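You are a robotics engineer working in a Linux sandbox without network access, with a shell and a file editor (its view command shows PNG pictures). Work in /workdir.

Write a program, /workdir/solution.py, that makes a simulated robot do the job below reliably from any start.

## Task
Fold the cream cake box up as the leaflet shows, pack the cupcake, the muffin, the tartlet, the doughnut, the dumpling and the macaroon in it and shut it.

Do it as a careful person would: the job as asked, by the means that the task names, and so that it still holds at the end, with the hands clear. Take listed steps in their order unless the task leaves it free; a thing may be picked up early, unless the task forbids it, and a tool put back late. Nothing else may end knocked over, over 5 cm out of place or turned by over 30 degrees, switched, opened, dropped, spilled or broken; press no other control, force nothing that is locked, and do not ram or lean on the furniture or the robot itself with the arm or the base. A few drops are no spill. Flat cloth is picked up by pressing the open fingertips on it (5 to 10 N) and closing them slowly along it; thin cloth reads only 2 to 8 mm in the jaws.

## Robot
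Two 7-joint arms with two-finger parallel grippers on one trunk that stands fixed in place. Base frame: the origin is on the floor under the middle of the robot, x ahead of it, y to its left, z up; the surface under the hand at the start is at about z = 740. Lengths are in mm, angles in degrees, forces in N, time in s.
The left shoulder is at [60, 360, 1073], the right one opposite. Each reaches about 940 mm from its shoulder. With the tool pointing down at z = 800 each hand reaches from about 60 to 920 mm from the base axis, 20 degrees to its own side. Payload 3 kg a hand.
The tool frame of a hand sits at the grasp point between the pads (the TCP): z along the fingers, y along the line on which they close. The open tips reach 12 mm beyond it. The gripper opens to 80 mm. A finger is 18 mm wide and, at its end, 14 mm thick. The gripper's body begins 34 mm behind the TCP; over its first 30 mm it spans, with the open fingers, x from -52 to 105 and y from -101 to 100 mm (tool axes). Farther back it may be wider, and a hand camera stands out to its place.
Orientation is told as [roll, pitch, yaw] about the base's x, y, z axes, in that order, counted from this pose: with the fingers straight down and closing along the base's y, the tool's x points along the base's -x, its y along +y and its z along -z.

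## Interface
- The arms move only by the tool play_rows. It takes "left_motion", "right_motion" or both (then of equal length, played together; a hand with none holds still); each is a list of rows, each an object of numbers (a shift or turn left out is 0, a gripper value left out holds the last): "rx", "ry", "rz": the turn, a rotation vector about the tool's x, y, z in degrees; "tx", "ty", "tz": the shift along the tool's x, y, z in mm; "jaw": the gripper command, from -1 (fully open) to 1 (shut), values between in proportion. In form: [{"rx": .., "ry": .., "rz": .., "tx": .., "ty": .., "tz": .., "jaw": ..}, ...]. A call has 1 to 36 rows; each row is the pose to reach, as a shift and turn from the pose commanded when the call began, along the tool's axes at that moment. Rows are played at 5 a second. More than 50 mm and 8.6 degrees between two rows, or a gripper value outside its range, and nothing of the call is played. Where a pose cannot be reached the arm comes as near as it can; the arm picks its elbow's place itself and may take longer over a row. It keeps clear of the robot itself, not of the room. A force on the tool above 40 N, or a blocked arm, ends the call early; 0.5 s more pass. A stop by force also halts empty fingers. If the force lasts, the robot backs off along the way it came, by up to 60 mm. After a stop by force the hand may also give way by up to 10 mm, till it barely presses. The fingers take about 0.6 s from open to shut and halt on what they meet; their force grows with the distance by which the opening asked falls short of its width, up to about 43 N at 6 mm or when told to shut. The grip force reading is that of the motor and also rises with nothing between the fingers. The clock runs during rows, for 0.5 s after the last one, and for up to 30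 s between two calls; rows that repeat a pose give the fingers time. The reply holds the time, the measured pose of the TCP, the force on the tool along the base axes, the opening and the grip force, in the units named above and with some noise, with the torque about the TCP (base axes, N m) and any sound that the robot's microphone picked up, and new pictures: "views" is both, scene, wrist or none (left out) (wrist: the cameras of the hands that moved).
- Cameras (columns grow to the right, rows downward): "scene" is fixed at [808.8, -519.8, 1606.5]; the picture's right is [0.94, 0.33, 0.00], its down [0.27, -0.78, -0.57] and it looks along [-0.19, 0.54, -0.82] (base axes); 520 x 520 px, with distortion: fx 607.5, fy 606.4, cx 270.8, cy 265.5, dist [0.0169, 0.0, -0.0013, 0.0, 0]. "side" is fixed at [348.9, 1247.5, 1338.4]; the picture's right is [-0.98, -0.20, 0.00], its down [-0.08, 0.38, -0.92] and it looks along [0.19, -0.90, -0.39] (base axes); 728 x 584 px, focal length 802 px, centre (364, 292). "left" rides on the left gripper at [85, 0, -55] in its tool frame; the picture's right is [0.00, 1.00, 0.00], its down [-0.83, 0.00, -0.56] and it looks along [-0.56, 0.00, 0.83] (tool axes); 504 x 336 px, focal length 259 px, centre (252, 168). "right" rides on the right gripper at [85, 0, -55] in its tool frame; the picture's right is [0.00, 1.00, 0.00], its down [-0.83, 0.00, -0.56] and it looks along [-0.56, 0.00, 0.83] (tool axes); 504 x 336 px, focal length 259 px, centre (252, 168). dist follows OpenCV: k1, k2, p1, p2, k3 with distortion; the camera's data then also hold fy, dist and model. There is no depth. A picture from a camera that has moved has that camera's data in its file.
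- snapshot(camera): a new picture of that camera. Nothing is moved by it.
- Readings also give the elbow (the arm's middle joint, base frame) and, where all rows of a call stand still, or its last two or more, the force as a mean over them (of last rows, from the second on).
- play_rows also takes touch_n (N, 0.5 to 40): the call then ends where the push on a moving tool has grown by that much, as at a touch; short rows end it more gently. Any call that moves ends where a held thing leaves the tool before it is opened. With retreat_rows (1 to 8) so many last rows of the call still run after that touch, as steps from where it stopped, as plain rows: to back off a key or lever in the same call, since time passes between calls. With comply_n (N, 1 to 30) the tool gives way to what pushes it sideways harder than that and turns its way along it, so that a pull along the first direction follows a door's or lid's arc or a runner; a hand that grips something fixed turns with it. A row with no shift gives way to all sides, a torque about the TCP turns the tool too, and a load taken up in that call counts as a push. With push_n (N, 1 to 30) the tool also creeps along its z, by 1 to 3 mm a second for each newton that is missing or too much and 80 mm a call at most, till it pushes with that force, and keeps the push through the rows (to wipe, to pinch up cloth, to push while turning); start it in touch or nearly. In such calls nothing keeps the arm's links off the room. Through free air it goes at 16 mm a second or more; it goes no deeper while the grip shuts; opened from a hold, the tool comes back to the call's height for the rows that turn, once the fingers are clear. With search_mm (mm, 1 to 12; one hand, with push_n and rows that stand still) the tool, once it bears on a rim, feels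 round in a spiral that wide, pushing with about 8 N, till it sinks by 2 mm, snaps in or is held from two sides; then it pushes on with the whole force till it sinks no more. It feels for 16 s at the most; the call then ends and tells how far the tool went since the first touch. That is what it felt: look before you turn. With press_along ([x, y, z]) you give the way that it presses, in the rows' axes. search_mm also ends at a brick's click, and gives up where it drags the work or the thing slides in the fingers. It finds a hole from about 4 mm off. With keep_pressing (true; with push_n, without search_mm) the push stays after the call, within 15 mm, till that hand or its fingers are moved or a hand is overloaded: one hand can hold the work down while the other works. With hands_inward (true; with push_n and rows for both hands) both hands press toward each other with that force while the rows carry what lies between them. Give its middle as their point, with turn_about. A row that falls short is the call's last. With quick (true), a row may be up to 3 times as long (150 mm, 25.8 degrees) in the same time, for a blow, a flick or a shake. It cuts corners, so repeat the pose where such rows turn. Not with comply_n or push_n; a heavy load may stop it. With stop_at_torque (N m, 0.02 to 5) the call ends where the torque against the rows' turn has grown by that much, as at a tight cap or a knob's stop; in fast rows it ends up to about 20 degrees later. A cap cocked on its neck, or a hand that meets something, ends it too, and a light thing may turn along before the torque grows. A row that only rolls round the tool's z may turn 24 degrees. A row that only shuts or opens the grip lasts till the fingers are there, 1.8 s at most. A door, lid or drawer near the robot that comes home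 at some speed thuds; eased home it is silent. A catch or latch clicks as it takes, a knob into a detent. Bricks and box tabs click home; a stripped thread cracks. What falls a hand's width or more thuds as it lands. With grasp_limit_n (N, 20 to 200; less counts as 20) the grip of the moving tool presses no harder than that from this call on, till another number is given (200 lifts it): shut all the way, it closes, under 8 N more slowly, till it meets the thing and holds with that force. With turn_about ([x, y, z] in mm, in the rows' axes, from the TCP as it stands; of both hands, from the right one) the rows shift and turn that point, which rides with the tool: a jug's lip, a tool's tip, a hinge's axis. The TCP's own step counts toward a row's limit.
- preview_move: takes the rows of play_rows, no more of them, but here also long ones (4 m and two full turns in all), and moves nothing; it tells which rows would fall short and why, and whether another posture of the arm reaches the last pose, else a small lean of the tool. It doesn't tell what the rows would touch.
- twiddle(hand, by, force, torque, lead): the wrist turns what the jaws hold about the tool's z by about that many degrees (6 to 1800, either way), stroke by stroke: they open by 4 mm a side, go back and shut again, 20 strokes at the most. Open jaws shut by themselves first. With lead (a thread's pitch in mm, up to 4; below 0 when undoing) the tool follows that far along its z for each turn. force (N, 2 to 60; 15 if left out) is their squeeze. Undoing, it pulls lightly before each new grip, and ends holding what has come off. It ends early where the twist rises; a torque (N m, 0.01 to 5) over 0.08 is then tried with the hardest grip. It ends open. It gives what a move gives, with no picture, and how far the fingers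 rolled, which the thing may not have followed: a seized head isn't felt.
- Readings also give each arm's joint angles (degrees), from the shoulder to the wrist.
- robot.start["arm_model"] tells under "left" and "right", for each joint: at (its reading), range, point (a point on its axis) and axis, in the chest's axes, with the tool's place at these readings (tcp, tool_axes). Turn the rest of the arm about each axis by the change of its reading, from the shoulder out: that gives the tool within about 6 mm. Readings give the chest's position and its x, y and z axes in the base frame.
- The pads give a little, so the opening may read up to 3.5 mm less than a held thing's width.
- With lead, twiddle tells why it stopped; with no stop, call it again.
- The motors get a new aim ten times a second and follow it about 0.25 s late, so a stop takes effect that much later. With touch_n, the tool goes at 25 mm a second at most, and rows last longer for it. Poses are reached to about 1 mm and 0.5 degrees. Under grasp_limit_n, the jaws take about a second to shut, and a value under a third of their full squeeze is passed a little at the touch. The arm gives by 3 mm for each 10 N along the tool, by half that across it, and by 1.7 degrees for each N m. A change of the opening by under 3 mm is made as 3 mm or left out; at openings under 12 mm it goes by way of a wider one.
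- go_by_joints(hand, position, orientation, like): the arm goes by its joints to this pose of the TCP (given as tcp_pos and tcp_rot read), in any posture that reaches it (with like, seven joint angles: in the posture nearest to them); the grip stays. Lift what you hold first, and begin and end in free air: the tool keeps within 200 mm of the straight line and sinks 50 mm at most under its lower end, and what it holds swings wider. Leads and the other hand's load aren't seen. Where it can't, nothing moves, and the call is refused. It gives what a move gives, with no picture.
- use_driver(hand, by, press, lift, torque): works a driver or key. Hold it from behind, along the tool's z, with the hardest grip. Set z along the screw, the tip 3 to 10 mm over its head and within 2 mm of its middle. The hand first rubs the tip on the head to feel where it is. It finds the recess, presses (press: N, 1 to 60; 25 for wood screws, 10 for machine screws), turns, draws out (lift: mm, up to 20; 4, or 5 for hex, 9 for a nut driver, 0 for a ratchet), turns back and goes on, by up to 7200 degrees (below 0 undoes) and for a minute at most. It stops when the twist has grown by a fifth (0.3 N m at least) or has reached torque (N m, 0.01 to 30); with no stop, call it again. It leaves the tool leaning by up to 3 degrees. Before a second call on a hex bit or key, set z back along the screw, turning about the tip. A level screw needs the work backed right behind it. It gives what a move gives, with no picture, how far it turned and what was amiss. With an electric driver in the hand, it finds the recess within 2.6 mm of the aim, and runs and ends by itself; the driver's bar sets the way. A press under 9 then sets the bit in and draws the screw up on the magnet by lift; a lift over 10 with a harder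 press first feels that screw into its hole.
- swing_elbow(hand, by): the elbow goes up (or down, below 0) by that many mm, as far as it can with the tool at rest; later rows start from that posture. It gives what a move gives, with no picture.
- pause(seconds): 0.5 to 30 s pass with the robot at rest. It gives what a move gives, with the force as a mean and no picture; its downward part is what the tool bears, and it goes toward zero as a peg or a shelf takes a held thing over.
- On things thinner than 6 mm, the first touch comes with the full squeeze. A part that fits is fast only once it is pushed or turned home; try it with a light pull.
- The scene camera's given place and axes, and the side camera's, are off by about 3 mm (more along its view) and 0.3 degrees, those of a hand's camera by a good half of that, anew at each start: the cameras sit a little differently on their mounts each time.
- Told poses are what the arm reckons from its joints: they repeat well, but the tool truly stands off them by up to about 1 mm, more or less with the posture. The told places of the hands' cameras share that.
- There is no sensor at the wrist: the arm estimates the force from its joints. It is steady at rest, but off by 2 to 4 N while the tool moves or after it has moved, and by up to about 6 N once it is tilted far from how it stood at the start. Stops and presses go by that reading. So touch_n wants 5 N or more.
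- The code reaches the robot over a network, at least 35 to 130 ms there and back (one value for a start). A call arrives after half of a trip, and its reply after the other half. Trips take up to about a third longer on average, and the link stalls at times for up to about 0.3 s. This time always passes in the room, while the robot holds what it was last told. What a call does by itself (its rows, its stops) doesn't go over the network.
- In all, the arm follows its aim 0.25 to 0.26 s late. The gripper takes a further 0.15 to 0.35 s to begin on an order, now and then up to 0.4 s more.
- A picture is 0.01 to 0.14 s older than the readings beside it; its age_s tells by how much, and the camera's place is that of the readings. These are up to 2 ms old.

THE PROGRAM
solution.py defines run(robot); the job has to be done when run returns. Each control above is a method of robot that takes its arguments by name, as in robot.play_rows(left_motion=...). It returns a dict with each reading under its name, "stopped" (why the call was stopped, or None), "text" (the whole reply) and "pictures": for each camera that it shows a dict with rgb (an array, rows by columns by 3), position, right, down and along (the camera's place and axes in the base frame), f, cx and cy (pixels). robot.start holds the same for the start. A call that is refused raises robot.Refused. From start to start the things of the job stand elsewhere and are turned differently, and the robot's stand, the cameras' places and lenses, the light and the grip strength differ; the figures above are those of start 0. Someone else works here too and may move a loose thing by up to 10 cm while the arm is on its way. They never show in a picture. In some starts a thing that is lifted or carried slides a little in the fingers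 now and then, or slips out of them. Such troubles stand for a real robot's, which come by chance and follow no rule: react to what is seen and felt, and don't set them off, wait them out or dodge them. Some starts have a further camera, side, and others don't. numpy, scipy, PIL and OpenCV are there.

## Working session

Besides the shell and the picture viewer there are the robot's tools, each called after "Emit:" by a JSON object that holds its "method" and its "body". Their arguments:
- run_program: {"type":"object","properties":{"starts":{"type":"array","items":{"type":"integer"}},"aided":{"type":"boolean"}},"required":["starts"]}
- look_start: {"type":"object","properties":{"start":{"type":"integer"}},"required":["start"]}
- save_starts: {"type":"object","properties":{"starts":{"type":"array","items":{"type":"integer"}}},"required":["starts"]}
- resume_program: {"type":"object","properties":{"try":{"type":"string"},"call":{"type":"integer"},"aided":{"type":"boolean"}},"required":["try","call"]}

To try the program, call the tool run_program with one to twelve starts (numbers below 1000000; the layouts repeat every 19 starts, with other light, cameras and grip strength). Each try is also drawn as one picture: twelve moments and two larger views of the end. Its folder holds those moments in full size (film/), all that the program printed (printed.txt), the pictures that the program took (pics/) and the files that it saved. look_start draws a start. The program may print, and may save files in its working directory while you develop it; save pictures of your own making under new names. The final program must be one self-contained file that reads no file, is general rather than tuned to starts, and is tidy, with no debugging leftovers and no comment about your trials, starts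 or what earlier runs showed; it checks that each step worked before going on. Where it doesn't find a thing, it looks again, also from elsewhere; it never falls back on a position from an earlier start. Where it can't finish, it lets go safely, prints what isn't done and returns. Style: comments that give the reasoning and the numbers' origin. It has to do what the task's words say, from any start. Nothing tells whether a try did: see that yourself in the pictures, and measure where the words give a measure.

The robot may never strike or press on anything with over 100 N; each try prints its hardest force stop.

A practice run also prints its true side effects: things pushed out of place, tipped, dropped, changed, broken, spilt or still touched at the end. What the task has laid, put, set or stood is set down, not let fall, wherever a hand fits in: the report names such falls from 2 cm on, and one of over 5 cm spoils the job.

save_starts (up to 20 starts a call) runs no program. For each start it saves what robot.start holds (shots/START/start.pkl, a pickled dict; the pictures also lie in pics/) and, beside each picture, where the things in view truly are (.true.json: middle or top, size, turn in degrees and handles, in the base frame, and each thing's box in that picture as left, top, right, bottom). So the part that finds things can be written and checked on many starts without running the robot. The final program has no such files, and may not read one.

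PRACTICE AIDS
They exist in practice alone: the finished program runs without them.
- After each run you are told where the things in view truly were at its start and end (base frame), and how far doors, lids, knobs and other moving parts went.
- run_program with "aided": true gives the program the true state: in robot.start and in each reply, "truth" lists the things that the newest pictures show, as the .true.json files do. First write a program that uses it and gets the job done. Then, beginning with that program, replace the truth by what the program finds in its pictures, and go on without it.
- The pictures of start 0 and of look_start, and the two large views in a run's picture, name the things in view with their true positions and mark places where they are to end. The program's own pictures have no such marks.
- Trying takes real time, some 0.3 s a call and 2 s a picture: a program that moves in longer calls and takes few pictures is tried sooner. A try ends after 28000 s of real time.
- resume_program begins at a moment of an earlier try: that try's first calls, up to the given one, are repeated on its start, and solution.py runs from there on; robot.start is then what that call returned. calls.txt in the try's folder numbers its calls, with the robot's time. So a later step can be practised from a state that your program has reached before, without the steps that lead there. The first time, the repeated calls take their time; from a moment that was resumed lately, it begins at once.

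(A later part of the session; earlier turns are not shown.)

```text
start 5055: the program ran to its end; ended at 1457 s after 908 calls; force stops 0; side effects: none; picture: runs/160_start5055/film.png
truly, at the start (base frame, mm): cream cake box middle [552.0, 118.0, 741.0], turned -9.0 degrees; cupcake middle [383.0, -326.0, 754.0], turned -102.0 degrees; cream cake box inside top [552.0, 120.0, 743.0], turned -9.0 degrees; muffin middle [615.0, -231.0, 755.0], turned 43.0 degrees; tartlet middle [656.0, -146.0, 752.0], turned -150.0 degrees; doughnut middle [534.0, -325.0, 754.0], turned -160.0 degrees; dumpling middle [522.0, -151.0, 755.0], turned 54.0 degrees; macaroon middle [455.0, -370.0, 755.0], turned 89.0 degrees; cream cake box left front ear middle [417.0, 38.0, 741.0], turned to -0.0 degrees (shut 90.0, open 0.0); cream cake box front wall middle [537.0, 21.0, 741.0], turned to -0.0 degrees (shut 90.0, open 0.0); cream cake box left side middle [433.0, 137.0, 741.0], turned to 0.0 degrees (shut 90.0, open 0.0); cream cake box wall top middle [533.0, -4.0, 741.0], turned to -0.0 degrees (shut 90.0, open 0.0); cream cake box inner wall middle [529.0, -28.0, 741.0], turned to 0.0 degrees (shut 90.0, open 0.0); cream cake box left back ear middle [448.0, 233.0, 741.0], turned to 0.0 degrees (shut 90.0, open 0.0); cream cake box back wall middle [568.0, 215.0, 741.0], turned to -0.0 degrees (shut 90.0, open 0.0); cream cake box right front ear middle [655.0, 0.0, 741.0], turned to -0.0 degrees (shut 90.0, open 0.0)
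truly, at the end (base frame, mm): cream cake box middle [547.0, 132.0, 741.0], turned -6.0 degrees; cupcake middle [593.0, 105.0, 757.0], turned -102.0 degrees; cream cake box inside top [547.0, 134.0, 743.0], turned -6.0 degrees; muffin middle [495.0, 169.0, 758.0], turned 41.0 degrees; tartlet middle [604.0, 156.0, 755.0], turned -151.0 degrees; doughnut middle [545.0, 110.0, 757.0], turned -160.0 degrees; dumpling middle [552.0, 166.0, 758.0], turned 54.0 degrees; macaroon middle [487.0, 117.0, 758.0], turned 89.0 degrees; cream cake box back wall middle [556.0, 209.0, 763.0], turned to 87.2 degrees (shut 90.0, open 0.0); cream cake box left back ear middle [481.0, 213.0, 763.0], turned to 89.4 degrees (shut 90.0, open 0.0); cream cake box right back ear middle [630.0, 197.0, 763.0], turned to 89.4 degrees (shut 90.0, open 0.0); cream cake box wall top middle [539.0, 59.0, 785.0], turned to 87.8 degrees (shut 90.0, open 0.0); cream cake box lid middle [548.0, 139.0, 782.0], turned to 94.4 degrees (shut 90.0, open 0.0); cream cake box front wall middle [539.0, 56.0, 763.0], turned to 89.3 degrees (shut 90.0, open 0.0); cream cake box inner wall middle [539.0, 63.0, 764.0], turned to 91.3 degrees (shut 90.0, open 0.0); cream cake box right front ear middle [611.0, 51.0, 763.0], turned to 89.5 degrees (shut 90.0, open 0.0)
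truly, parts that move: cream cake box left front ear turns from 90 (shut) to 0 (open) degrees: -0 at the start, -53.1 to 127.6 on the way, 89.5 at the end; cream cake box front wall turns from 90 (shut) to 0 (open) degrees: -0 at the start, -0.1 to 90.1 on the way, 89.3 at the end; cream cake box left side turns from 90 (shut) to 0 (open) degrees: 0 at the start, -0.1 to 152.9 on the way, 89.4 at the end; cream cake box wall top turns from 90 (shut) to 0 (open) degrees: -0 at the start, -0 to 98.1 on the way, 87.8 at the end; cream cake box inner wall turns from 90 (shut) to 0 (open) degrees: 0 at the start, -1.4 to 106.1 on the way, 91.3 at the end; cream cake box left back ear turns from 90 (shut) to 0 (open) degrees: 0 at the start, -53.1 to 142.8 on the way, 89.4 at the end; cream cake box back wall turns from 90 (shut) to 0 (open) degrees: -0 at the start, -0.1 to 90.6 on the way, 87.2 at the end; cream cake box right front ear turns from 90 (shut) to 0 (open) degrees: -0 at the start, -43.5 to 128.1 on the way, 89.5 at the end
Setback: a pose was out of reach
Setback: a pose was out of reach
Setback: the hands found no room at the front wall
Setback: the pastry has been moved
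The box is folded, packed and shut.

start 5056: the program ran to its end; ended at 1476 s after 941 calls; force stops 0; side effects: none; picture: runs/160_start5056/film.png
truly, at the start (base frame, mm): cream cake box middle [508.0, 101.0, 741.0], turned 3.0 degrees; cupcake middle [413.0, -88.0, 754.0], turned 136.0 degrees; cream cake box inside top [508.0, 103.0, 743.0], turned 3.0 degrees; muffin middle [713.0, -21.0, 755.0], turned 141.0 degrees; tartlet middle [433.0, -195.0, 752.0], turned -25.0 degrees; doughnut middle [570.0, -135.0, 754.0], turned 98.0 degrees; dumpling middle [720.0, 69.0, 755.0], turned 6.0 degrees; macaroon middle [654.0, -188.0, 755.0], turned 100.0 degrees; cream cake box right back ear middle [624.0, 204.0, 741.0], turned to 0.0 degrees (shut 90.0, open 0.0); cream cake box right lid wing middle [609.0, 300.0, 741.0], turned to 0.0 degrees (shut 90.0, open 0.0); cream cake box right side middle [629.0, 107.0, 741.0], turned to 0.0 degrees (shut 90.0, open 0.0); cream cake box back wall middle [503.0, 199.0, 741.0], turned to -0.0 degrees (shut 90.0, open 0.0); cream cake box lid middle [499.0, 292.0, 741.0], turned to 0.0 degrees (shut 90.0, open 0.0); leaflet middle [886.0, 132.0, 873.0], turned -88.0 degrees; cream cake box lid flap middle [494.0, 380.0, 741.0], turned to 0.0 degrees (shut 90.0, open 0.0); cream cake box right front ear middle [633.0, 7.0, 741.0], turned to -0.0 degrees (shut 90.0, open 0.0)
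truly, at the end (base frame, mm): cream cake box middle [505.0, 168.0, 741.0], turned -4.0 degrees; cupcake middle [562.0, 196.0, 757.0], turned 135.0 degrees; cream cake box inside top [505.0, 170.0, 743.0], turned -4.0 degrees; muffin middle [451.0, 205.0, 758.0], turned 140.0 degrees; tartlet middle [555.0, 142.0, 755.0], turned -25.0 degrees; doughnut middle [503.0, 148.0, 757.0], turned 99.0 degrees; dumpling middle [510.0, 202.0, 758.0], turned 5.0 degrees; macaroon middle [447.0, 152.0, 758.0], turned 100.0 degrees; cream cake box back wall middle [510.0, 245.0, 763.0], turned to 88.3 degrees (shut 90.0, open 0.0); cream cake box left back ear middle [435.0, 247.0, 763.0], turned to 89.4 degrees (shut 90.0, open 0.0); cream cake box right back ear middle [584.0, 236.0, 763.0], turned to 89.4 degrees (shut 90.0, open 0.0); cream cake box wall top middle [499.0, 95.0, 785.0], turned to 86.6 degrees (shut 90.0, open 0.0); cream cake box lid middle [505.0, 174.0, 782.0], turned to 94.0 degrees (shut 90.0, open 0.0); cream cake box front wall middle [499.0, 91.0, 763.0], turned to 89.3 degrees (shut 90.0, open 0.0); cream cake box inner wall middle [500.0, 98.0, 764.0], turned to 92.4 degrees (shut 90.0, open 0.0); cream cake box lid flap middle [500.0, 103.0, 762.0], turned to 85.8 degrees (shut 90.0, open 0.0)
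truly, parts that move: cream cake box right back ear turns from 90 (shut) to 0 (open) degrees: 0 at the start, -39.5 to 139.6 on the way, 89.4 at the end; cream cake box right lid wing turns from 90 (shut) to 0 (open) degrees: 0 at the start, 0 to 158.8 on the way, 88.8 at the end; cream cake box right side turns from 90 (shut) to 0 (open) degrees: 0 at the start, 0 to 149.4 on the way, 89.4 at the end; cream cake box back wall turns from 90 (shut) to 0 (open) degrees: -0 at the start, -0.1 to 90.6 on the way, 88.3 at the end; cream cake box lid turns from 90 (shut) to 0 (open) degrees: 0 at the start, -2.4 to 94 on the way, 94 at the end; cream cake box lid flap turns from 90 (shut) to 0 (open) degrees: 0 at the start, 0 to 110.2 on the way, 85.8 at the end; cream cake box right front ear turns from 90 (shut) to 0 (open) degrees: -0 at the start, -39.6 to 126.8 on the way, 89.5 at the end; cream cake box left lid wing turns from 90 (shut) to 0 (open) degrees: 0 at the start, 0 to 160.1 on the way, 89.5 at the end
The box is folded, packed and shut.

start 5057: the program ran to its end; ended at 1623 s after 954 calls; force stops 2, the hardest at 40 N; side effects: none; picture: runs/160_start5057/film.png
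truly, at the start (base frame, mm): cream cake box middle [700.0, 170.0, 741.0], turned -16.0 degrees; cupcake middle [646.0, -133.0, 754.0], turned 88.0 degrees; cream cake box inside top [700.0, 172.0, 743.0], turned -16.0 degrees; muffin middle [528.0, -93.0, 755.0], turned 71.0 degrees; tartlet middle [565.0, -221.0, 752.0], turned -165.0 degrees; doughnut middle [800.0, -245.0, 754.0], turned -129.0 degrees; dumpling middle [624.0, -60.0, 755.0], turned 104.0 degrees; macaroon middle [769.0, -102.0, 755.0], turned 109.0 degrees; cream cake box left side middle [584.0, 204.0, 741.0], turned to 0.0 degrees (shut 90.0, open 0.0); cream cake box back wall middle [728.0, 264.0, 741.0], turned to -0.0 degrees (shut 90.0, open 0.0); cream cake box left back ear middle [612.0, 298.0, 741.0], turned to 0.0 degrees (shut 90.0, open 0.0); cream cake box front wall middle [672.0, 76.0, 741.0], turned to -0.0 degrees (shut 90.0, open 0.0); cream cake box left front ear middle [556.0, 108.0, 741.0], turned to -0.0 degrees (shut 90.0, open 0.0); cream cake box wall top middle [665.0, 52.0, 741.0], turned to -0.0 degrees (shut 90.0, open 0.0); cream cake box inner wall middle [658.0, 29.0, 741.0], turned to 0.0 degrees (shut 90.0, open 0.0); cream cake box right side middle [816.0, 136.0, 741.0], turned to 0.0 degrees (shut 90.0, open 0.0)
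truly, at the end (base frame, mm): cream cake box middle [632.0, 79.0, 741.0], turned -12.0 degrees; cupcake middle [582.0, 122.0, 757.0], turned 89.0 degrees; cream cake box inside top [632.0, 81.0, 743.0], turned -12.0 degrees; muffin middle [692.0, 97.0, 758.0], turned 70.0 degrees; tartlet middle [677.0, 46.0, 755.0], turned -164.0 degrees; doughnut middle [577.0, 67.0, 757.0], turned -130.0 degrees; dumpling middle [638.0, 112.0, 758.0], turned 105.0 degrees; macaroon middle [626.0, 60.0, 758.0], turned 108.0 degrees; cream cake box back wall middle [648.0, 155.0, 763.0], turned to 88.5 degrees (shut 90.0, open 0.0); cream cake box left back ear middle [574.0, 167.0, 763.0], turned to 89.4 degrees (shut 90.0, open 0.0); cream cake box right back ear middle [721.0, 135.0, 763.0], turned to 89.4 degrees (shut 90.0, open 0.0); cream cake box wall top middle [616.0, 7.0, 785.0], turned to 85.6 degrees (shut 90.0, open 0.0); cream cake box lid middle [633.0, 85.0, 782.0], turned to 93.5 degrees (shut 90.0, open 0.0); cream cake box right front ear middle [687.0, -8.0, 763.0], turned to 89.5 degrees (shut 90.0, open 0.0); cream cake box front wall middle [615.0, 4.0, 763.0], turned to 89.3 degrees (shut 90.0, open 0.0); cream cake box inner wall middle [617.0, 11.0, 764.0], turned to 93.5 degrees (shut 90.0, open 0.0)
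truly, parts that move: cream cake box left side turns from 90 (shut) to 0 (open) degrees: 0 at the start, 0 to 152.9 on the way, 89.4 at the end; cream cake box back wall turns from 90 (shut) to 0 (open) degrees: -0 at the start, -0.1 to 90.6 on the way, 88.5 at the end; cream cake box left back ear turns from 90 (shut) to 0 (open) degrees: 0 at the start, -46 to 142 on the way, 89.4 at the end; cream cake box front wall turns from 90 (shut) to 0 (open) degrees: -0 at the start, -0.1 to 90 on the way, 89.3 at the end; cream cake box left front ear turns from 90 (shut) to 0 (open) degrees: -0 at the start, -45.5 to 128.7 on the way, 89.5 at the end; cream cake box wall top turns from 90 (shut) to 0 (open) degrees: -0 at the start, -0 to 98.2 on the way, 85.6 at the end; cream cake box inner wall turns from 90 (shut) to 0 (open) degrees: 0 at the start, -1.4 to 100.2 on the way, 93.5 at the end; cream cake box right side turns from 90 (shut) to 0 (open) degrees: 0 at the start, 0 to 147.3 on the way, 89.4 at the end
Setback: stopped in row 9 (left hand): the force on the tool passed its limit at 40 N (the readings are from after the stop); the commanded pose is now the measured one
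Setback: stopped in row 9 (left hand): the force on the tool passed its limit at 40 N (the readings are from after the stop); the commanded pose is now the measured one
Setback: a pastry has been moved
The box is folded, packed and shut.

start 5058: the program ran to its end; ended at 1553 s after 994 calls; force stops 1, the hardest at 40 N; side effects: none; picture: runs/160_start5058/film.png
truly, at the start (base frame, mm): cream cake box middle [584.0, 150.0, 741.0], turned 0.0 degrees; cupcake middle [465.0, -120.0, 754.0], turned 124.0 degrees; cream cake box inside top [584.0, 152.0, 743.0], turned 0.0 degrees; muffin middle [565.0, -83.0, 755.0], turned 15.0 degrees; tartlet middle [477.0, -212.0, 752.0], turned -88.0 degrees; doughnut middle [648.0, -83.0, 754.0], turned 21.0 degrees; dumpling middle [593.0, -291.0, 755.0], turned -113.0 degrees; macaroon middle [612.0, -189.0, 755.0], turned -29.0 degrees; cream cake box left front ear middle [463.0, 51.0, 741.0], turned to -0.0 degrees (shut 90.0, open 0.0); cream cake box left side middle [463.0, 151.0, 741.0], turned to 0.0 degrees (shut 90.0, open 0.0); cream cake box front wall middle [583.0, 52.0, 741.0], turned to -0.0 degrees (shut 90.0, open 0.0); cream cake box wall top middle [583.0, 27.0, 741.0], turned to -0.0 degrees (shut 90.0, open 0.0); cream cake box inner wall middle [583.0, 3.0, 741.0], turned to 0.0 degrees (shut 90.0, open 0.0); cream cake box left back ear middle [464.0, 249.0, 741.0], turned to 0.0 degrees (shut 90.0, open 0.0); cream cake box back wall middle [585.0, 249.0, 741.0], turned to -0.0 degrees (shut 90.0, open 0.0); cream cake box right front ear middle [704.0, 49.0, 741.0], turned to -0.0 degrees (shut 90.0, open 0.0)
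truly, at the end (base frame, mm): cream cake box middle [538.0, 174.0, 741.0], turned -6.0 degrees; cupcake middle [595.0, 201.0, 757.0], turned 124.0 degrees; cream cake box inside top [538.0, 176.0, 743.0], turned -6.0 degrees; muffin middle [542.0, 204.0, 758.0], turned 14.0 degrees; tartlet middle [586.0, 147.0, 755.0], turned -88.0 degrees; doughnut middle [489.0, 209.0, 757.0], turned 24.0 degrees; dumpling middle [479.0, 160.0, 758.0], turned -114.0 degrees; macaroon middle [536.0, 154.0, 758.0], turned -29.0 degrees; cream cake box back wall middle [546.0, 251.0, 763.0], turned to 87.5 degrees (shut 90.0, open 0.0); cream cake box left back ear middle [472.0, 255.0, 763.0], turned to 89.3 degrees (shut 90.0, open 0.0); cream cake box right back ear middle [620.0, 239.0, 763.0], turned to 89.3 degrees (shut 90.0, open 0.0); cream cake box wall top middle [530.0, 101.0, 785.0], turned to 86.4 degrees (shut 90.0, open 0.0); cream cake box lid middle [539.0, 181.0, 782.0], turned to 94.8 degrees (shut 90.0, open 0.0); cream cake box front wall middle [530.0, 98.0, 763.0], turned to 89.3 degrees (shut 90.0, open 0.0); cream cake box inner wall middle [531.0, 105.0, 764.0], turned to 92.6 degrees (shut 90.0, open 0.0); cream cake box right front ear middle [602.0, 93.0, 763.0], turned to 89.5 degrees (shut 90.0, open 0.0)
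truly, parts that move: cream cake box left front ear turns from 90 (shut) to 0 (open) degrees: -0 at the start, -52.7 to 128.2 on the way, 89.5 at the end; cream cake box left side turns from 90 (shut) to 0 (open) degrees: 0 at the start, -0.1 to 152.7 on the way, 89.5 at the end; cream cake box front wall turns from 90 (shut) to 0 (open) degrees: -0 at the start, -0.1 to 90.6 on the way, 89.3 at the end; cream cake box wall top turns from 90 (shut) to 0 (open) degrees: -0 at the start, -0 to 98.5 on the way, 86.4 at the end; cream cake box inner wall turns from 90 (shut) to 0 (open) degrees: 0 at the start, -1.4 to 104.4 on the way, 92.6 at the end; cream cake box left back ear turns from 90 (shut) to 0 (open) degrees: 0 at the start, -52.7 to 141.9 on the way, 89.3 at the end; cream cake box back wall turns from 90 (shut) to 0 (open) degrees: -0 at the start, -0.1 to 90.6 on the way, 87.5 at the end; cream cake box right front ear turns from 90 (shut) to 0 (open) degrees: -0 at the start, -28.4 to 129 on the way, 89.5 at the end
Setback: stopped in row 1 (right hand): the force on the tool passed its limit at 40 N (the readings are from after the stop); the commanded pose is now the measured one
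Setback: the hands found no room at the front wall
Setback: another pastry has been moved
Setback: the box seems to have been moved
The box is folded, packed and shut.

start 5059: the program ran to its end; ended at 2013 s after 2305 calls; force stops 0; side effects: none; picture: runs/160_start5059/film.png
truly, at the start (base frame, mm): cream cake box middle [465.0, 131.0, 741.0], turned -8.0 degrees; cupcake middle [354.0, -88.0, 754.0], turned 126.0 degrees; cream cake box inside top [465.0, 133.0, 743.0], turned -8.0 degrees; muffin middle [445.0, -232.0, 755.0], turned 104.0 degrees; tartlet middle [650.0, -258.0, 752.0], turned 85.0 degrees; doughnut middle [609.0, -63.0, 754.0], turned -55.0 degrees; dumpling middle [468.0, -137.0, 755.0], turned -26.0 degrees; macaroon middle [605.0, -163.0, 755.0], turned 9.0 degrees; leaflet middle [769.0, 193.0, 873.0], turned -94.0 degrees; cream cake box right back ear middle [598.0, 211.0, 741.0], turned to 0.0 degrees (shut 90.0, open 0.0); cream cake box right side middle [584.0, 114.0, 741.0], turned to 0.0 degrees (shut 90.0, open 0.0); cream cake box back wall middle [479.0, 229.0, 741.0], turned to -0.0 degrees (shut 90.0, open 0.0); cream cake box right lid wing middle [602.0, 308.0, 741.0], turned to 0.0 degrees (shut 90.0, open 0.0); cream cake box right front ear middle [570.0, 15.0, 741.0], turned to -0.0 degrees (shut 90.0, open 0.0); cream cake box lid middle [492.0, 321.0, 741.0], turned to 0.0 degrees (shut 90.0, open 0.0); cream cake box front wall middle [451.0, 34.0, 741.0], turned to -0.0 degrees (shut 90.0, open 0.0)
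truly, at the end (base frame, mm): cream cake box middle [464.0, 238.0, 741.0], turned -10.0 degrees; cupcake middle [523.0, 261.0, 757.0], turned 126.0 degrees; cream cake box inside top [465.0, 240.0, 743.0], turned -10.0 degrees; muffin middle [512.0, 208.0, 758.0], turned 105.0 degrees; tartlet middle [409.0, 225.0, 755.0], turned 85.0 degrees; doughnut middle [469.0, 267.0, 757.0], turned -55.0 degrees; dumpling middle [413.0, 279.0, 758.0], turned -26.0 degrees; macaroon middle [460.0, 219.0, 758.0], turned 9.0 degrees; cream cake box back wall middle [478.0, 314.0, 763.0], turned to 87.3 degrees (shut 90.0, open 0.0); cream cake box left back ear middle [403.0, 323.0, 763.0], turned to 89.5 degrees (shut 90.0, open 0.0); cream cake box right back ear middle [551.0, 297.0, 763.0], turned to 89.5 degrees (shut 90.0, open 0.0); cream cake box wall top middle [451.0, 165.0, 785.0], turned to 84.8 degrees (shut 90.0, open 0.0); cream cake box lid middle [465.0, 245.0, 781.0], turned to 95.4 degrees (shut 90.0, open 0.0); cream cake box front wall middle [451.0, 162.0, 763.0], turned to 89.3 degrees (shut 90.0, open 0.0); cream cake box right front ear middle [522.0, 153.0, 763.0], turned to 89.5 degrees (shut 90.0, open 0.0); cream cake box inner wall middle [452.0, 169.0, 764.0], turned to 94.3 degrees (shut 90.0, open 0.0)
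truly, parts that move: cream cake box right back ear turns from 90 (shut) to 0 (open) degrees: 0 at the start, -38.9 to 138.5 on the way, 89.5 at the end; cream cake box right side turns from 90 (shut) to 0 (open) degrees: 0 at the start, 0 to 149.3 on the way, 89.6 at the end; cream cake box back wall turns from 90 (shut) to 0 (open) degrees: -0 at the start, -0.1 to 90.6 on the way, 87.3 at the end; cream cake box right lid wing turns from 90 (shut) to 0 (open) degrees: 0 at the start, 0 to 159.7 on the way, 89.5 at the end; cream cake box right front ear turns from 90 (shut) to 0 (open) degrees: -0 at the start, -38.9 to 127.7 on the way, 89.5 at the end; cream cake box lid turns from 90 (shut) to 0 (open) degrees: 0 at the start, -2.2 to 95.4 on the way, 95.4 at the end; cream cake box front wall turns from 90 (shut) to 0 (open) degrees: -0 at the start, -0.1 to 90.2 on the way, 89.3 at the end; cream cake box left back ear turns from 90 (shut) to 0 (open) degrees: 0 at the start, -55.9 to 142.4 on the way, 89.5 at the end
Looking again: the arms were in a tangle
Setback: the hands found no room at the left back ear
Setback: the hands found no room at the right back ear
The box is folded, packed and shut.

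start 5060: the program ran to its end; ended at 1538 s after 910 calls; force stops 2, the hardest at 40 N; side effects: none; picture: runs/160_start5060/film.png
truly, at the start (base frame, mm): cream cake box middle [501.0, 270.0, 741.0], turned -22.0 degrees; cupcake middle [459.0, -41.0, 754.0], turned 129.0 degrees; cream cake box inside top [501.0, 272.0, 743.0], turned -22.0 degrees; muffin middle [471.0, -146.0, 755.0], turned 15.0 degrees; tartlet middle [559.0, 18.0, 752.0], turned -137.0 degrees; doughnut middle [638.0, -84.0, 754.0], turned -11.0 degrees; dumpling middle [680.0, 31.0, 755.0], turned -80.0 degrees; macaroon middle [550.0, -185.0, 755.0], turned 46.0 degrees; cream cake box right back ear middle [649.0, 316.0, 741.0], turned to 0.0 degrees (shut 90.0, open 0.0); leaflet middle [845.0, 224.0, 873.0], turned -95.0 degrees; cream cake box right side middle [613.0, 225.0, 741.0], turned to 0.0 degrees (shut 90.0, open 0.0); cream cake box back wall middle [537.0, 361.0, 741.0], turned to -0.0 degrees (shut 90.0, open 0.0); cream cake box right lid wing middle [676.0, 409.0, 741.0], turned to 0.0 degrees (shut 90.0, open 0.0); cream cake box lid middle [572.0, 448.0, 741.0], turned to 0.0 degrees (shut 90.0, open 0.0); cream cake box right front ear middle [575.0, 132.0, 741.0], turned to -0.0 degrees (shut 90.0, open 0.0); cream cake box front wall middle [464.0, 179.0, 741.0], turned to -0.0 degrees (shut 90.0, open 0.0)
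truly, at the end (base frame, mm): cream cake box middle [465.0, 258.0, 741.0], turned -7.0 degrees; cupcake middle [522.0, 281.0, 757.0], turned 128.0 degrees; cream cake box inside top [465.0, 260.0, 743.0], turned -7.0 degrees; muffin middle [514.0, 230.0, 758.0], turned 15.0 degrees; tartlet middle [468.0, 290.0, 755.0], turned -137.0 degrees; doughnut middle [459.0, 235.0, 757.0], turned -12.0 degrees; dumpling middle [412.0, 296.0, 758.0], turned -82.0 degrees; macaroon middle [409.0, 245.0, 758.0], turned 46.0 degrees; cream cake box back wall middle [475.0, 335.0, 763.0], turned to 87.1 degrees (shut 90.0, open 0.0); cream cake box left back ear middle [400.0, 340.0, 763.0], turned to 89.5 degrees (shut 90.0, open 0.0); cream cake box right back ear middle [548.0, 321.0, 763.0], turned to 89.4 degrees (shut 90.0, open 0.0); cream cake box wall top middle [455.0, 185.0, 785.0], turned to 81.0 degrees (shut 90.0, open 0.0); cream cake box lid middle [465.0, 265.0, 783.0], turned to 94.1 degrees (shut 90.0, open 0.0); cream cake box front wall middle [455.0, 182.0, 763.0], turned to 89.4 degrees (shut 90.0, open 0.0); cream cake box inner wall middle [455.0, 189.0, 764.0], turned to 97.9 degrees (shut 90.0, open 0.0); cream cake box right front ear middle [526.0, 176.0, 763.0], turned to 89.5 degrees (shut 90.0, open 0.0)
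truly, parts that move: cream cake box right back ear turns from 90 (shut) to 0 (open) degrees: 0 at the start, -53.3 to 140 on the way, 89.4 at the end; cream cake box right side turns from 90 (shut) to 0 (open) degrees: 0 at the start, 0 to 153.1 on the way, 89.3 at the end; cream cake box back wall turns from 90 (shut) to 0 (open) degrees: -0 at the start, -3.2 to 90.6 on the way, 87.1 at the end; cream cake box right lid wing turns from 90 (shut) to 0 (open) degrees: 0 at the start, 0 to 162.6 on the way, 92.5 at the end; cream cake box lid turns from 90 (shut) to 0 (open) degrees: 0 at the start, -2.2 to 94.1 on the way, 94.1 at the end; cream cake box right front ear turns from 90 (shut) to 0 (open) degrees: -0 at the start, -53.4 to 125.8 on the way, 89.5 at the end; cream cake box front wall turns from 90 (shut) to 0 (open) degrees: -0 at the start, -0 to 91.7 on the way, 89.4 at the end; cream cake box left side turns from 90 (shut) to 0 (open) degrees: 0 at the start, -0.1 to 149.8 on the way, 89.3 at the end
Setback: stopped in row 19 (left hand): the force on the tool passed its limit at 40 N (the readings are from after the stop); the commanded pose is now the measured one
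Looking again: stopped in row 3 (left hand): the arm was blocked (arm near the robot's body); the commanded pose is now the measured one
Setback: stopped in row 8 (left hand): the force on the tool passed its limit at 40 N (the readings are from after the stop); the commanded pose is now the measured one
Setback: the hands found no room at the front wall
The box is folded, packed and shut.

start 5061: the program ran to its end; ended at 1711 s after 984 calls; force stops 6, the hardest at 50 N; side effects: none; picture: runs/160_start5061/film.png
truly, at the start (base frame, mm): cream cake box middle [522.0, 244.0, 741.0], turned 43.0 degrees; cupcake middle [667.0, -93.0, 754.0], turned -30.0 degrees; cream cake box inside top [521.0, 246.0, 743.0], turned 43.0 degrees; muffin middle [632.0, 31.0, 755.0], turned 93.0 degrees; tartlet middle [407.0, 65.0, 752.0], turned 75.0 degrees; doughnut middle [481.0, -40.0, 754.0], turned 144.0 degrees; dumpling middle [573.0, -199.0, 755.0], turned 93.0 degrees; macaroon middle [563.0, -18.0, 755.0], turned -63.0 degrees; cream cake box back wall middle [455.0, 316.0, 741.0], turned to -0.0 degrees (shut 90.0, open 0.0); cream cake box right side middle [610.0, 327.0, 741.0], turned to 0.0 degrees (shut 90.0, open 0.0); cream cake box right back ear middle [543.0, 398.0, 741.0], turned to 0.0 degrees (shut 90.0, open 0.0); cream cake box front wall middle [589.0, 173.0, 741.0], turned to -0.0 degrees (shut 90.0, open 0.0); cream cake box left side middle [434.0, 162.0, 741.0], turned to 0.0 degrees (shut 90.0, open 0.0); cream cake box lid middle [391.0, 384.0, 741.0], turned to -0.0 degrees (shut 90.0, open 0.0); cream cake box left back ear middle [367.0, 233.0, 741.0], turned to 0.0 degrees (shut 90.0, open 0.0); cream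 cake box wall top middle [606.0, 155.0, 741.0], turned to -0.0 degrees (shut 90.0, open 0.0)
truly, at the end (base frame, mm): cream cake box middle [489.0, 218.0, 741.0], turned -5.0 degrees; cupcake middle [539.0, 193.0, 757.0], turned -30.0 degrees; cream cake box inside top [490.0, 219.0, 743.0], turned -5.0 degrees; muffin middle [547.0, 245.0, 758.0], turned 96.0 degrees; tartlet middle [493.0, 250.0, 755.0], turned 75.0 degrees; doughnut middle [488.0, 197.0, 757.0], turned 145.0 degrees; dumpling middle [434.0, 204.0, 758.0], turned 92.0 degrees; macaroon middle [436.0, 255.0, 758.0], turned -63.0 degrees; cream cake box back wall middle [496.0, 295.0, 763.0], turned to 87.9 degrees (shut 90.0, open 0.0); cream cake box right back ear middle [571.0, 284.0, 763.0], turned to 89.4 degrees (shut 90.0, open 0.0); cream cake box left back ear middle [422.0, 298.0, 763.0], turned to 89.4 degrees (shut 90.0, open 0.0); cream cake box wall top middle [483.0, 144.0, 785.0], turned to 83.4 degrees (shut 90.0, open 0.0); cream cake box lid middle [490.0, 224.0, 782.0], turned to 94.2 degrees (shut 90.0, open 0.0); cream cake box front wall middle [482.0, 141.0, 763.0], turned to 89.3 degrees (shut 90.0, open 0.0); cream cake box inner wall middle [483.0, 148.0, 764.0], turned to 95.6 degrees (shut 90.0, open 0.0); cream cake box right front ear middle [555.0, 138.0, 763.0], turned to 89.5 degrees (shut 90.0, open 0.0)
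truly, parts that move: cream cake box back wall turns from 90 (shut) to 0 (open) degrees: -0 at the start, -0.1 to 90.6 on the way, 87.9 at the end; cream cake box right side turns from 90 (shut) to 0 (open) degrees: 0 at the start, 0 to 147.6 on the way, 89.4 at the end; cream cake box right back ear turns from 90 (shut) to 0 (open) degrees: 0 at the start, -32.2 to 139.8 on the way, 89.4 at the end; cream cake box front wall turns from 90 (shut) to 0 (open) degrees: -0 at the start, -0 to 90.6 on the way, 89.3 at the end; cream cake box left side turns from 90 (shut) to 0 (open) degrees: 0 at the start, -0.1 to 149.2 on the way, 89.4 at the end; cream cake box lid turns from 90 (shut) to 0 (open) degrees: -0 at the start, -2.1 to 94.2 on the way, 94.2 at the end; cream cake box left back ear turns from 90 (shut) to 0 (open) degrees: 0 at the start, -32 to 142.1 on the way, 89.4 at the end; cream cake box wall top turns from 90 (shut) to 0 (open) degrees: -0 at the start, -0 to 98.3 on the way, 83.4 at the end
Setback: stopped in row 23 (left hand): the force on the tool passed its limit at 40 N (the readings are from after the stop); the commanded pose is now the measured one
Setback: stopped in row 27 (left hand): the force on the tool passed its limit at 40 N (the readings are from after the stop); the commanded pose is now the measured one
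Setback: stopped in row 28 (left hand): the force on the tool passed its limit at 40 N (the readings are from after the stop); the commanded pose is now the measured one
Setback: the hands found no room at the front wall
Setback: stopped in row 10 (left hand): the force on the tool passed its limit at 40 N (the readings are from after the stop); the commanded pose is now the measured one
Setback: the hands found no room at the front wall
Setback: stopped in row 16 (left hand): the force on the tool passed its limit at 40 N (the readings are from after the stop); the commanded pose is now the measured one
Setback: stopped in row 16 (left hand): the force on the tool passed its limit at 50 N (the readings are from after the stop); the commanded pose is now the measured one
Setback: the hands found no room at the front wall
The box is folded, packed and shut.

start 5062: the program ran to its end; ended at 1437 s after 903 calls; force stops 0; side effects: none; picture: runs/160_start5062/film.png
truly, at the start (base frame, mm): cream cake box middle [662.0, 133.0, 741.0], turned -3.0 degrees; cupcake middle [519.0, -62.0, 754.0], turned -92.0 degrees; cream cake box inside top [663.0, 135.0, 743.0], turned -3.0 degrees; muffin middle [491.0, -217.0, 755.0], turned 9.0 degrees; tartlet middle [425.0, -32.0, 752.0], turned 10.0 degrees; doughnut middle [654.0, -116.0, 754.0], turned -1.0 degrees; dumpling middle [582.0, -167.0, 755.0], turned -97.0 degrees; macaroon middle [710.0, -196.0, 755.0], turned 151.0 degrees; cream cake box left side middle [542.0, 139.0, 741.0], turned to 0.0 degrees (shut 90.0, open 0.0); cream cake box left back ear middle [547.0, 236.0, 741.0], turned to 0.0 degrees (shut 90.0, open 0.0); cream cake box left front ear middle [538.0, 39.0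, 741.0], turned to -0.0 degrees (shut 90.0, open 0.0); cream cake box left lid wing middle [560.0, 332.0, 741.0], turned to 0.0 degrees (shut 90.0, open 0.0); cream cake box back wall middle [667.0, 232.0, 741.0], turned to -0.0 degrees (shut 90.0, open 0.0); cream cake box front wall middle [658.0, 35.0, 741.0], turned to -0.0 degrees (shut 90.0, open 0.0); cream cake box wall top middle [657.0, 10.0, 741.0], turned to -0.0 degrees (shut 90.0, open 0.0); cream cake box lid middle [671.0, 325.0, 741.0], turned to 0.0 degrees (shut 90.0, open 0.0)
truly, at the end (base frame, mm): cream cake box middle [544.0, 163.0, 741.0], turned -5.0 degrees; cupcake middle [547.0, 196.0, 757.0], turned -92.0 degrees; cream cake box inside top [545.0, 165.0, 743.0], turned -5.0 degrees; muffin middle [594.0, 137.0, 758.0], turned 9.0 degrees; tartlet middle [601.0, 190.0, 755.0], turned 10.0 degrees; doughnut middle [493.0, 199.0, 757.0], turned -1.0 degrees; dumpling middle [543.0, 143.0, 758.0], turned -97.0 degrees; macaroon middle [493.0, 147.0, 758.0], turned 151.0 degrees; cream cake box back wall middle [551.0, 240.0, 763.0], turned to 87.2 degrees (shut 90.0, open 0.0); cream cake box left back ear middle [476.0, 242.0, 763.0], turned to 89.4 degrees (shut 90.0, open 0.0); cream cake box right back ear middle [625.0, 230.0, 763.0], turned to 89.4 degrees (shut 90.0, open 0.0); cream cake box wall top middle [538.0, 90.0, 785.0], turned to 81.6 degrees (shut 90.0, open 0.0); cream cake box lid middle [545.0, 170.0, 782.0], turned to 94.6 degrees (shut 90.0, open 0.0); cream cake box front wall middle [538.0, 86.0, 763.0], turned to 89.4 degrees (shut 90.0, open 0.0); cream cake box inner wall middle [539.0, 93.0, 764.0], turned to 97.4 degrees (shut 90.0, open 0.0); cream cake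 box lid flap middle [539.0, 98.0, 763.0], turned to 85.0 degrees (shut 90.0, open 0.0)
truly, parts that move: cream cake box left side turns from 90 (shut) to 0 (open) degrees: 0 at the start, 0 to 150.9 on the way, 89.4 at the end; cream cake box left back ear turns from 90 (shut) to 0 (open) degrees: 0 at the start, -38.7 to 141.3 on the way, 89.4 at the end; cream cake box left front ear turns from 90 (shut) to 0 (open) degrees: -0 at the start, -38.1 to 130.1 on the way, 89.5 at the end; cream cake box left lid wing turns from 90 (shut) to 0 (open) degrees: 0 at the start, 0 to 158.7 on the way, 89.1 at the end; cream cake box back wall turns from 90 (shut) to 0 (open) degrees: -0 at the start, -0.1 to 90.6 on the way, 87.2 at the end; cream cake box front wall turns from 90 (shut) to 0 (open) degrees: -0 at the start, -0.1 to 90.3 on the way, 89.4 at the end; cream cake box wall top turns from 90 (shut) to 0 (open) degrees: -0 at the start, -0 to 98.5 on the way, 81.6 at the end; cream cake box lid turns from 90 (shut) to 0 (open) degrees: 0 at the start, -2.2 to 94.6 on the way, 94.6 at the end
Setback: the hands found no room at the right lid wing
The box is folded, packed and shut.

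start 5063: the program ran to its end; ended at 774 s after 416 calls; force stops 1, the hardest at 40 N; side effects: none; picture: runs/160_start5063/film.png
truly, at the start (base frame, mm): cream cake box middle [585.0, 302.0, 741.0], turned 24.0 degrees; cupcake middle [536.0, -37.0, 754.0], turned 132.0 degrees; cream cake box inside top [584.0, 303.0, 743.0], turned 24.0 degrees; muffin middle [455.0, -47.0, 755.0], turned 56.0 degrees; tartlet middle [660.0, -173.0, 752.0], turned 0.0 degrees; doughnut middle [452.0, 59.0, 754.0], turned -134.0 degrees; dumpling middle [669.0, -23.0, 755.0], turned -82.0 degrees; macaroon middle [582.0, 64.0, 755.0], turned 101.0 degrees; cream cake box left side middle [475.0, 252.0, 741.0], turned to 0.0 degrees (shut 90.0, open 0.0); cream cake box left back ear middle [435.0, 341.0, 741.0], turned to 0.0 degrees (shut 90.0, open 0.0); cream cake box left front ear middle [517.0, 160.0, 741.0], turned to -0.0 degrees (shut 90.0, open 0.0); cream cake box back wall middle [544.0, 391.0, 741.0], turned to -0.0 degrees (shut 90.0, open 0.0); cream cake box left lid wing middle [404.0, 432.0, 741.0], turned to 0.0 degrees (shut 90.0, open 0.0); cream cake box front wall middle [626.0, 212.0, 741.0], turned to -0.0 degrees (shut 90.0, open 0.0); cream cake box wall top middle [636.0, 189.0, 741.0], turned to -0.0 degrees (shut 90.0, open 0.0); cream cake box inner wall middle [646.0, 167.0, 741.0], turned to 0.0 degrees (shut 90.0, open 0.0)
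truly, at the end (base frame, mm): cream cake box middle [566.0, 292.0, 742.0], turned -4.0 degrees; cupcake middle [536.0, -37.0, 754.0], turned 132.0 degrees; cream cake box inside top [566.0, 294.0, 743.0], turned -4.0 degrees; muffin middle [455.0, -47.0, 755.0], turned 56.0 degrees; tartlet middle [660.0, -173.0, 752.0], turned 0.0 degrees; doughnut middle [452.0, 59.0, 754.0], turned -134.0 degrees; dumpling middle [669.0, -23.0, 755.0], turned -82.0 degrees; macaroon middle [582.0, 64.0, 755.0], turned 101.0 degrees; cream cake box left side middle [465.0, 300.0, 763.0], turned to 84.2 degrees (shut 90.0, open 0.0); cream cake box left back ear middle [495.0, 375.0, 765.0], turned to 80.8 degrees (shut 90.0, open 0.0); cream cake box left front ear middle [485.0, 218.0, 765.0], turned to 73.8 degrees (shut 90.0, open 0.0); cream cake box back wall middle [574.0, 390.0, 742.0], turned to -0.0 degrees (shut 90.0, open 0.0); cream cake box front wall middle [558.0, 194.0, 742.0], turned to 0.0 degrees (shut 90.0, open 0.0); cream cake box inner wall middle [555.0, 145.0, 742.0], turned to -0.0 degrees (shut 90.0, open 0.0); cream cake box wall top middle [556.0, 170.0, 742.0], turned to 0.3 degrees (shut 90.0, open 0.0); cream cake box right back ear middle [650.0, 364.0, 766.0], turned to 79.9 degrees (shut 90.0, open 0.0)
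truly, parts that move: cream cake box left side turns from 90 (shut) to 0 (open) degrees: 0 at the start, -0.1 to 153 on the way, 84.2 at the end; cream cake box left back ear turns from 90 (shut) to 0 (open) degrees: 0 at the start, -46.2 to 140.7 on the way, 80.8 at the end; cream cake box left front ear turns from 90 (shut) to 0 (open) degrees: -0 at the start, -45.7 to 129.1 on the way, 73.8 at the end; cream cake box back wall turns from 90 (shut) to 0 (open) degrees: -0 at the start, -0.1 to -0 on the way, -0 at the end; cream cake box left lid wing turns from 90 (shut) to 0 (open) degrees: 0 at the start, 0 to 0.1 on the way, 0.1 at the end; cream cake box front wall turns from 90 (shut) to 0 (open) degrees: -0 at the start, -0 to -0 on the way, 0 at the end; cream cake box wall top turns from 90 (shut) to 0 (open) degrees: -0 at the start, -0 to 0.3 on the way, 0.3 at the end; cream cake box inner wall turns from 90 (shut) to 0 (open) degrees: 0 at the start, 0 to 0 on the way, -0 at the end
Setback: the hands found no room at the right front ear
Setback: the hands found no room at the front wall
Setback: stopped in row 29 (left hand): the force on the tool passed its limit at 40 N (the readings are from after the stop); the commanded pose is now the measured one
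Setback: stopped in row 3 (left hand): the arm was blocked (arm near the other arm); the commanded pose is now the measured one
Looking again: stopped in row 1 (left hand): the arm was blocked (arm near the other arm); the commanded pose is now the measured one
Looking again: stopped in row 1 (left hand): the arm was blocked (arm near the other arm); the commanded pose is now the measured one
Looking again: stopped in row 1 (left hand): the arm was blocked (arm near the other arm); the commanded pose is now the measured one
Not done, since the work cannot be seen: folding the box, packing the pastries, shutting the lid
```

```bash
cd /workdir; cp -r src dev/src_160; cp solution.py dev/solution_160.py; python3 dev/strokes.py 160_start5063 280 999; tail -42 runs/160_start5063/calls.txt | tr '\n' ';'; cat src/e_plan.py; cat dev/again.py
```

```text
?? 3 3? 3 1** 2 6 w4 2 2? 4 3 -> LOOK 288 610.9
???????? 6 5 7?????????????????????????????? 7? 3** 6? 4 6 -> LOOK 342 682.3
???????????????????????????????? 6? 3** 6? 4 6 -> LOOK 387 736.1
375 708.6 s preview_move;376 708.7 s preview_move;377 708.9 s preview_move;378 714.9 s play_rows;379 715.0 s preview_move;380 718.3 s play_rows;381 718.4 s snapshot;382 718.5 s snapshot;383 724.8 s play_rows;384 724.9 s preview_move;385 729.0 s play_rows;386 735.0 s play_rows;387 736.1 s pause;388 736.1 s snapshot;389 736.2 s snapshot;390 736.2 s snapshot;391 738.9 s preview_move;392 739.0 s preview_move;393 739.1 s preview_move;394 739.1 s preview_move;395 739.2 s preview_move;396 739.7 s preview_move;397 739.8 s preview_move;398 744.1 s play_rows;399 748.2 s play_rows;400 751.8 s play_rows;401 751.9 s preview_move;402 752.3 s preview_move;403 752.4 s preview_move;404 753.0 s preview_move;405 753.0 s preview_move;406 760.8 s play_rows;407 763.6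 s play_rows;408 765.0 s play_rows;409 765.1 s preview_move;410 765.9 s play_rows;411 766.0 s preview_move;412 766.8 s play_rows;413 767.1 s preview_move;414 767.9 s play_rows;415 770.1 s play_rows;416 774.0 s play_rows;
# ---------------------------------------------------------------------------- keeping clear
Option = namedtuple('Option', 'hand poses cost how')    # one way to do a stroke; it begins at poses[0]
ARM_ROOM = 10          # the elbows' places are foreseen only roughly
HAND_ROOM = 14
THING_ROOM = 6
HOVER = 62             # fingertips this high pass over the walls


def upright(yaw, pitch=0):
    """The tool with level jaws; a pitch above 0 raises its camera."""
    return turn(UP, yaw) @ DOWNWARD @ turn([0, 1, 0], pitch)


def tip_at(point, R, opening, across=0.0):
    """The pose that puts the lowest edge of the fingertips at a point, `across` from their middle."""
    x = -HALF_FINGER * np.sign(np.round(R[2, 0], 2))
    return Pose(point - R @ [x, across, TIP], R, opening)


def at_height(pose, z):
    return shifted(pose, UP * (z - pose.p[2]))


def crossing(a, b):
    """A cost for hands that pass over to each other's side, where they bar each other's way."""
    left, right = (a, b) if a.hand == 'left' else (b, a)
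    return (max(0, right.poses[0].p[1] - left.poses[0].p[1] + 20) / 35) ** 2


def roomy(gaps, wanted):
    """Whether a way keeps its distance, or at least comes no nearer than its ends are."""
    return min(gaps) >= min(wanted, gaps[0] - 2, gaps[-1] - 2)


class Planner(Motion):
    """Chooses among poses, and finds ways to them, so that nothing is touched but the work."""

    def __init__(self, robot):
        super().__init__(robot)
        self.box = None
        self.things = np.zeros((0, 3))      # points on whatever else stands on the table

    def standing(self, boxes=None, spacing=10):
        rim = np.vstack([box.rim(spacing) for box in boxes or [self.box]])
        return rim[rim[:, 2] > TABLE + 7]

    def effort(self, hand, pose):
        arm = self.arms[hand]
        return abs(arm.yaw(pose) - arm.yaw(self.aim[hand])) / 200 + np.linalg.norm(pose.p - self.aim[hand].p) / 600

    def in_reach(self, options):
        """The options that are in reach, and their arms' spheres."""
        kept, spheres = [], []
        for hand in HANDS:
            own = [x for x in options if x.hand == hand and abs(self.arms[hand].twist(x.poses[0])) < 157]
            if own:
                ok, arm = self.solve(hand, [pose for option in own for pose in option.poses])
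                ok = ok.reshape(len(own), -1).all(1)
                kept += [option._replace(cost=option.cost + self.effort(hand, option.poses[0]))
                         for option, good in zip(own, ok) if good]
                spheres += list(arm.reshape(len(own), -1, *arm.shape[1:])[ok])
        return kept, spheres

    def clear_of_things(self, options, walls):
        kept = []
        for option in options:
            gap = min(hand_gap(pose, self.things) for pose in option.poses)
            if gap > THING_ROOM and min(hand_gap(pose, walls, False) for pose in option.poses) > 1:
                kept.append(option._replace(cost=option.cost + max(0, 20 - gap) / 5))
        return kept

    def pairs(self, strokes, holds, pair_cost, boxes):
        """Yields strokes and holds, the cheapest first, that get along while the card takes the shapes in `boxes`."""
        walls, rim = self.standing(boxes), boxes[0].rim()
        fixed = rim[(rim[:, 2] > TABLE + 7) & (np.linalg.norm(boxes[-1].rim() - rim, axis=1) < 1)]
        strokes, stroke_arms = self.in_reach(self.clear_of_things(strokes, fixed))
        holds, hold_arms = self.in_reach([hold for hold in holds if any(x.hand != hold.hand for x in strokes)])
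        ranked = [(stroke.cost + hold.cost + cost, False, i, j)
                  for (i, stroke), (j, hold) in product(enumerate(strokes), enumerate(holds))
                  if hold.hand != stroke.hand and (cost := pair_cost(stroke, hold) + crossing(stroke, hold)) < 10]
        heapq.heapify(ranked)
        skins = {}
        while ranked:
            cost, checked, i, j = heapq.heappop(ranked)
            if checked:
                yield strokes[i], holds[j]
                continue
            if j not in skins:
                pose = holds[j].poses[0]
                free = (all(hand_gap(shifted(pose, UP * z), walls) > 3 for z in (4, 15, 30, 45))
                        and hand_gap(pose, self.things) > HAND_ROOM)
                skins[j] = hand_points(pose) if free else None
            if skins[j] is None:
                continue
            arms = arm_gap(stroke_arms[i], hold_arms[j][:1]).min()
            hands = min(hand_gap(pose, skins[j]) for pose in strokes[i].poses) if arms > ARM_ROOM else 0
            if hands > HAND_ROOM:
                heapq.heappush(ranked, (cost + max(0, 60 - arms) / 12 + max(0, 30 - hands) / 8, True, i, j))

    def route(self, hand, start, goal, other, pinch):
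        """Rows from pose to pose past the other hand: over the walls, and if need be round the arm's own side."""
        arm, home = self.arms[hand], self.home(hand, start).p
        other_arm, skin = self.solve(OTHER[hand], [other])[1], hand_points(other)
        things = np.vstack([self.things, self.standing()])
        # After a stroke it isn't known yet how high the card stands, so a hand that is to go up does so first.
        wanted = 60 * (goal.p[2] > TABLE + 200)
        for side, rise in sorted(product((0, 0.3, 0.6, 1), (0, 60, 150, 260)), key=lambda k: 400 * k[0] + abs(k[1] - wanted)):
            a, b = (at_height(x, max(x.p[2], TABLE + HOVER + TIP + rise)) for x in (start, goal))
            way = [a] + [arm.carried(x, x.p + side * (home - x.p) * [1, 1, 0]) for x in (a, b)] + [b, goal]
            way = [x for x, before in zip(way, [start] + way)
                   if not (np.allclose(x.p, before.p) and np.allclose(x.R, before.R))]
            way = [x._replace(w=start.w) if x is a else x for x in way] or [goal]
            poses = [start] + self.rows(hand, way, 18, start)
            ok, spheres = self.solve(hand, poses)
            if ((~ok[np.argmax(ok):]).sum() < 2 + pinch and roomy(arm_gap(spheres, other_arm), ARM_ROOM - pinch)
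                    and roomy([hand_gap(pose, skin) for pose in poses], HAND_ROOM + 8 - pinch)
                    and roomy([hand_gap(pose, things) for pose in poses], THING_ROOM + 6 - pinch)):
                return way
        return None

    def home(self, hand, like):
        """A place to wait, on the arm's own side, well off the tray and higher than the open lid."""
        arm = self.arms[hand]
        y = max(1.15 * arm.shoulder[1], self.box.origin[1] + 0.9 * arm.shoulder[1], key=abs)
        level = like._replace(R=upright(arm.yaw(like) - 0.15 * arm.twist(like)))
        return arm.carried(level, np.array([arm.shoulder[0] + 370, y, TABLE + 280]))

    def legs(self, goals, keep=(), pinch=0):
        """Moves, one hand at a time, to the goals; a hand that is not to keep still may step aside first.
        To get out of a tight spot, the margins are cut by `pinch` mm."""
        free = [hand for hand in HANDS if hand not in keep]
        for aside, order in product([()] + [(hand,) for hand in free] + list(permutations(free, 2)), permutations(goals)):
            at, legs = {hand: self.pose(hand) if hand in keep else self.aim[hand] for hand in HANDS}, []
            for hand, goal in ([(hand, self.home(hand, goals.get(hand, at[hand]))) for hand in aside]
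                               + [(hand, goals[hand]) for hand in order]):
                way = self.route(hand, at[hand], goal, at[OTHER[hand]], pinch)
                if way is None:
                    break
                at[hand] = goal
                legs.append((hand, way))
            else:
                if self.rehearse(legs):
                    return legs
        return None

    def follow(self, legs):
        """The arms lag and cut corners, so they dwell after rising and before coming down."""
        for hand, way in legs:
            top = way[-2] if len(way) > 1 else self.aim[hand]
            self.move(hand, way[:-1][:1] + way[:-1] + [top] * 2 + self.rows(hand, way[-1:], 22, top))

    def unwind(self):
        """A wrist that has passed its straight pose may have flipped over. Only a move by the joints undoes that."""
        for hand in HANDS:
            with suppress(Setback):
                self.move(hand, [at_height(self.aim[hand], TABLE + 300)], 20)
        for hand in HANDS:
            with suppress(Setback, self.robot.Refused):
                self.take(self.robot.go_by_joints(hand=hand, position=self.home(hand, self.aim[hand]).p.tolist(),
                                                  orientation=[0, 0, 0], like=self.robot.start['arm_model'][hand]['at']))
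            self.reckon_anew(hand)

    def travel(self, hand, goal, keep=()):
        legs = self.legs({hand: goal}, keep) or self.legs({hand: goal}, keep, 9)
        if legs is None:
            raise Setback(f'there is no free way for the {hand} hand')
        self.follow(legs)
# again.py "run call x,y,yaw {angles} steps" ... : dev build that resumes unaided runs at a look's pause; the survey is redone offline
import base64,os
exec(open('/workdir/dev/lib.py').read())
src=''.join(open(f).read() for f in sorted(glob.glob('/workdir/src/[a-y]_*.py'))); A=[]
LONG={(''.join(w[0] for w in k.split()).upper() if ' ' in k else k):k for k in PANELS}
EARS=dict(LS=83,RS=83,LFE=73,RFE=73,LBE=80,RBE=80); LOCK=dict(EARS,LS=89,RS=89,LFE=90,RFE=90,FW=90,WT=85,IW=95)
for a in sys.argv[1:]:
    r,c,p,ang,steps=a.split(' ',4); f=f'/tmp/sv_{r}.pkl'
    if not os.path.exists(f):
        j=surveyed(r); pickle.dump(({k:getattr(j,k) for k in ('mounts','table','leaflet','loose','boxed','things')},j.robot.start['arm_model']),open(f,'wb'))
    keep,arm=pickle.load(open(f,'rb'))
    t=[float(l.split()[1]) for l in open(f'/workdir/runs/{r}/calls.txt') if l.split()[0]==c][0]
    A.append((dict(t=t,aim={},box=(*eval(p),{**Box(0,0,0).angles,**{LONG[k]:v for k,v in eval(ang).items()}}),keep=keep,holder=None,arm_model=arm),steps.split(';')))
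s='\nimport pickle,base64\nALL=pickle.loads(base64.b64decode(%r))\n'%base64.b64encode(pickle.dumps(A))
extra=open('/workdir/dev/extra.py').read() if os.path.exists('/workdir/dev/extra.py') else ''
open('/workdir/solution.py','w').write(src+s+open('/workdir/dev/harness.py').read()+extra+'''
def run(robot):
    global STATE
    STATE,steps=min(ALL,key=lambda a:abs(a[0]['t']-robot.start['time_s']))
    d=Dev(robot); d.aim={h:d.pose(h) for h in HANDS}; d.keep_looking(d.look); d.mark('again')
    for step in steps:
        try: eval(step,dict(globals(),d=d))
        except (Unfinished,Setback) as e: print('UNFINISHED',e)
''')
```

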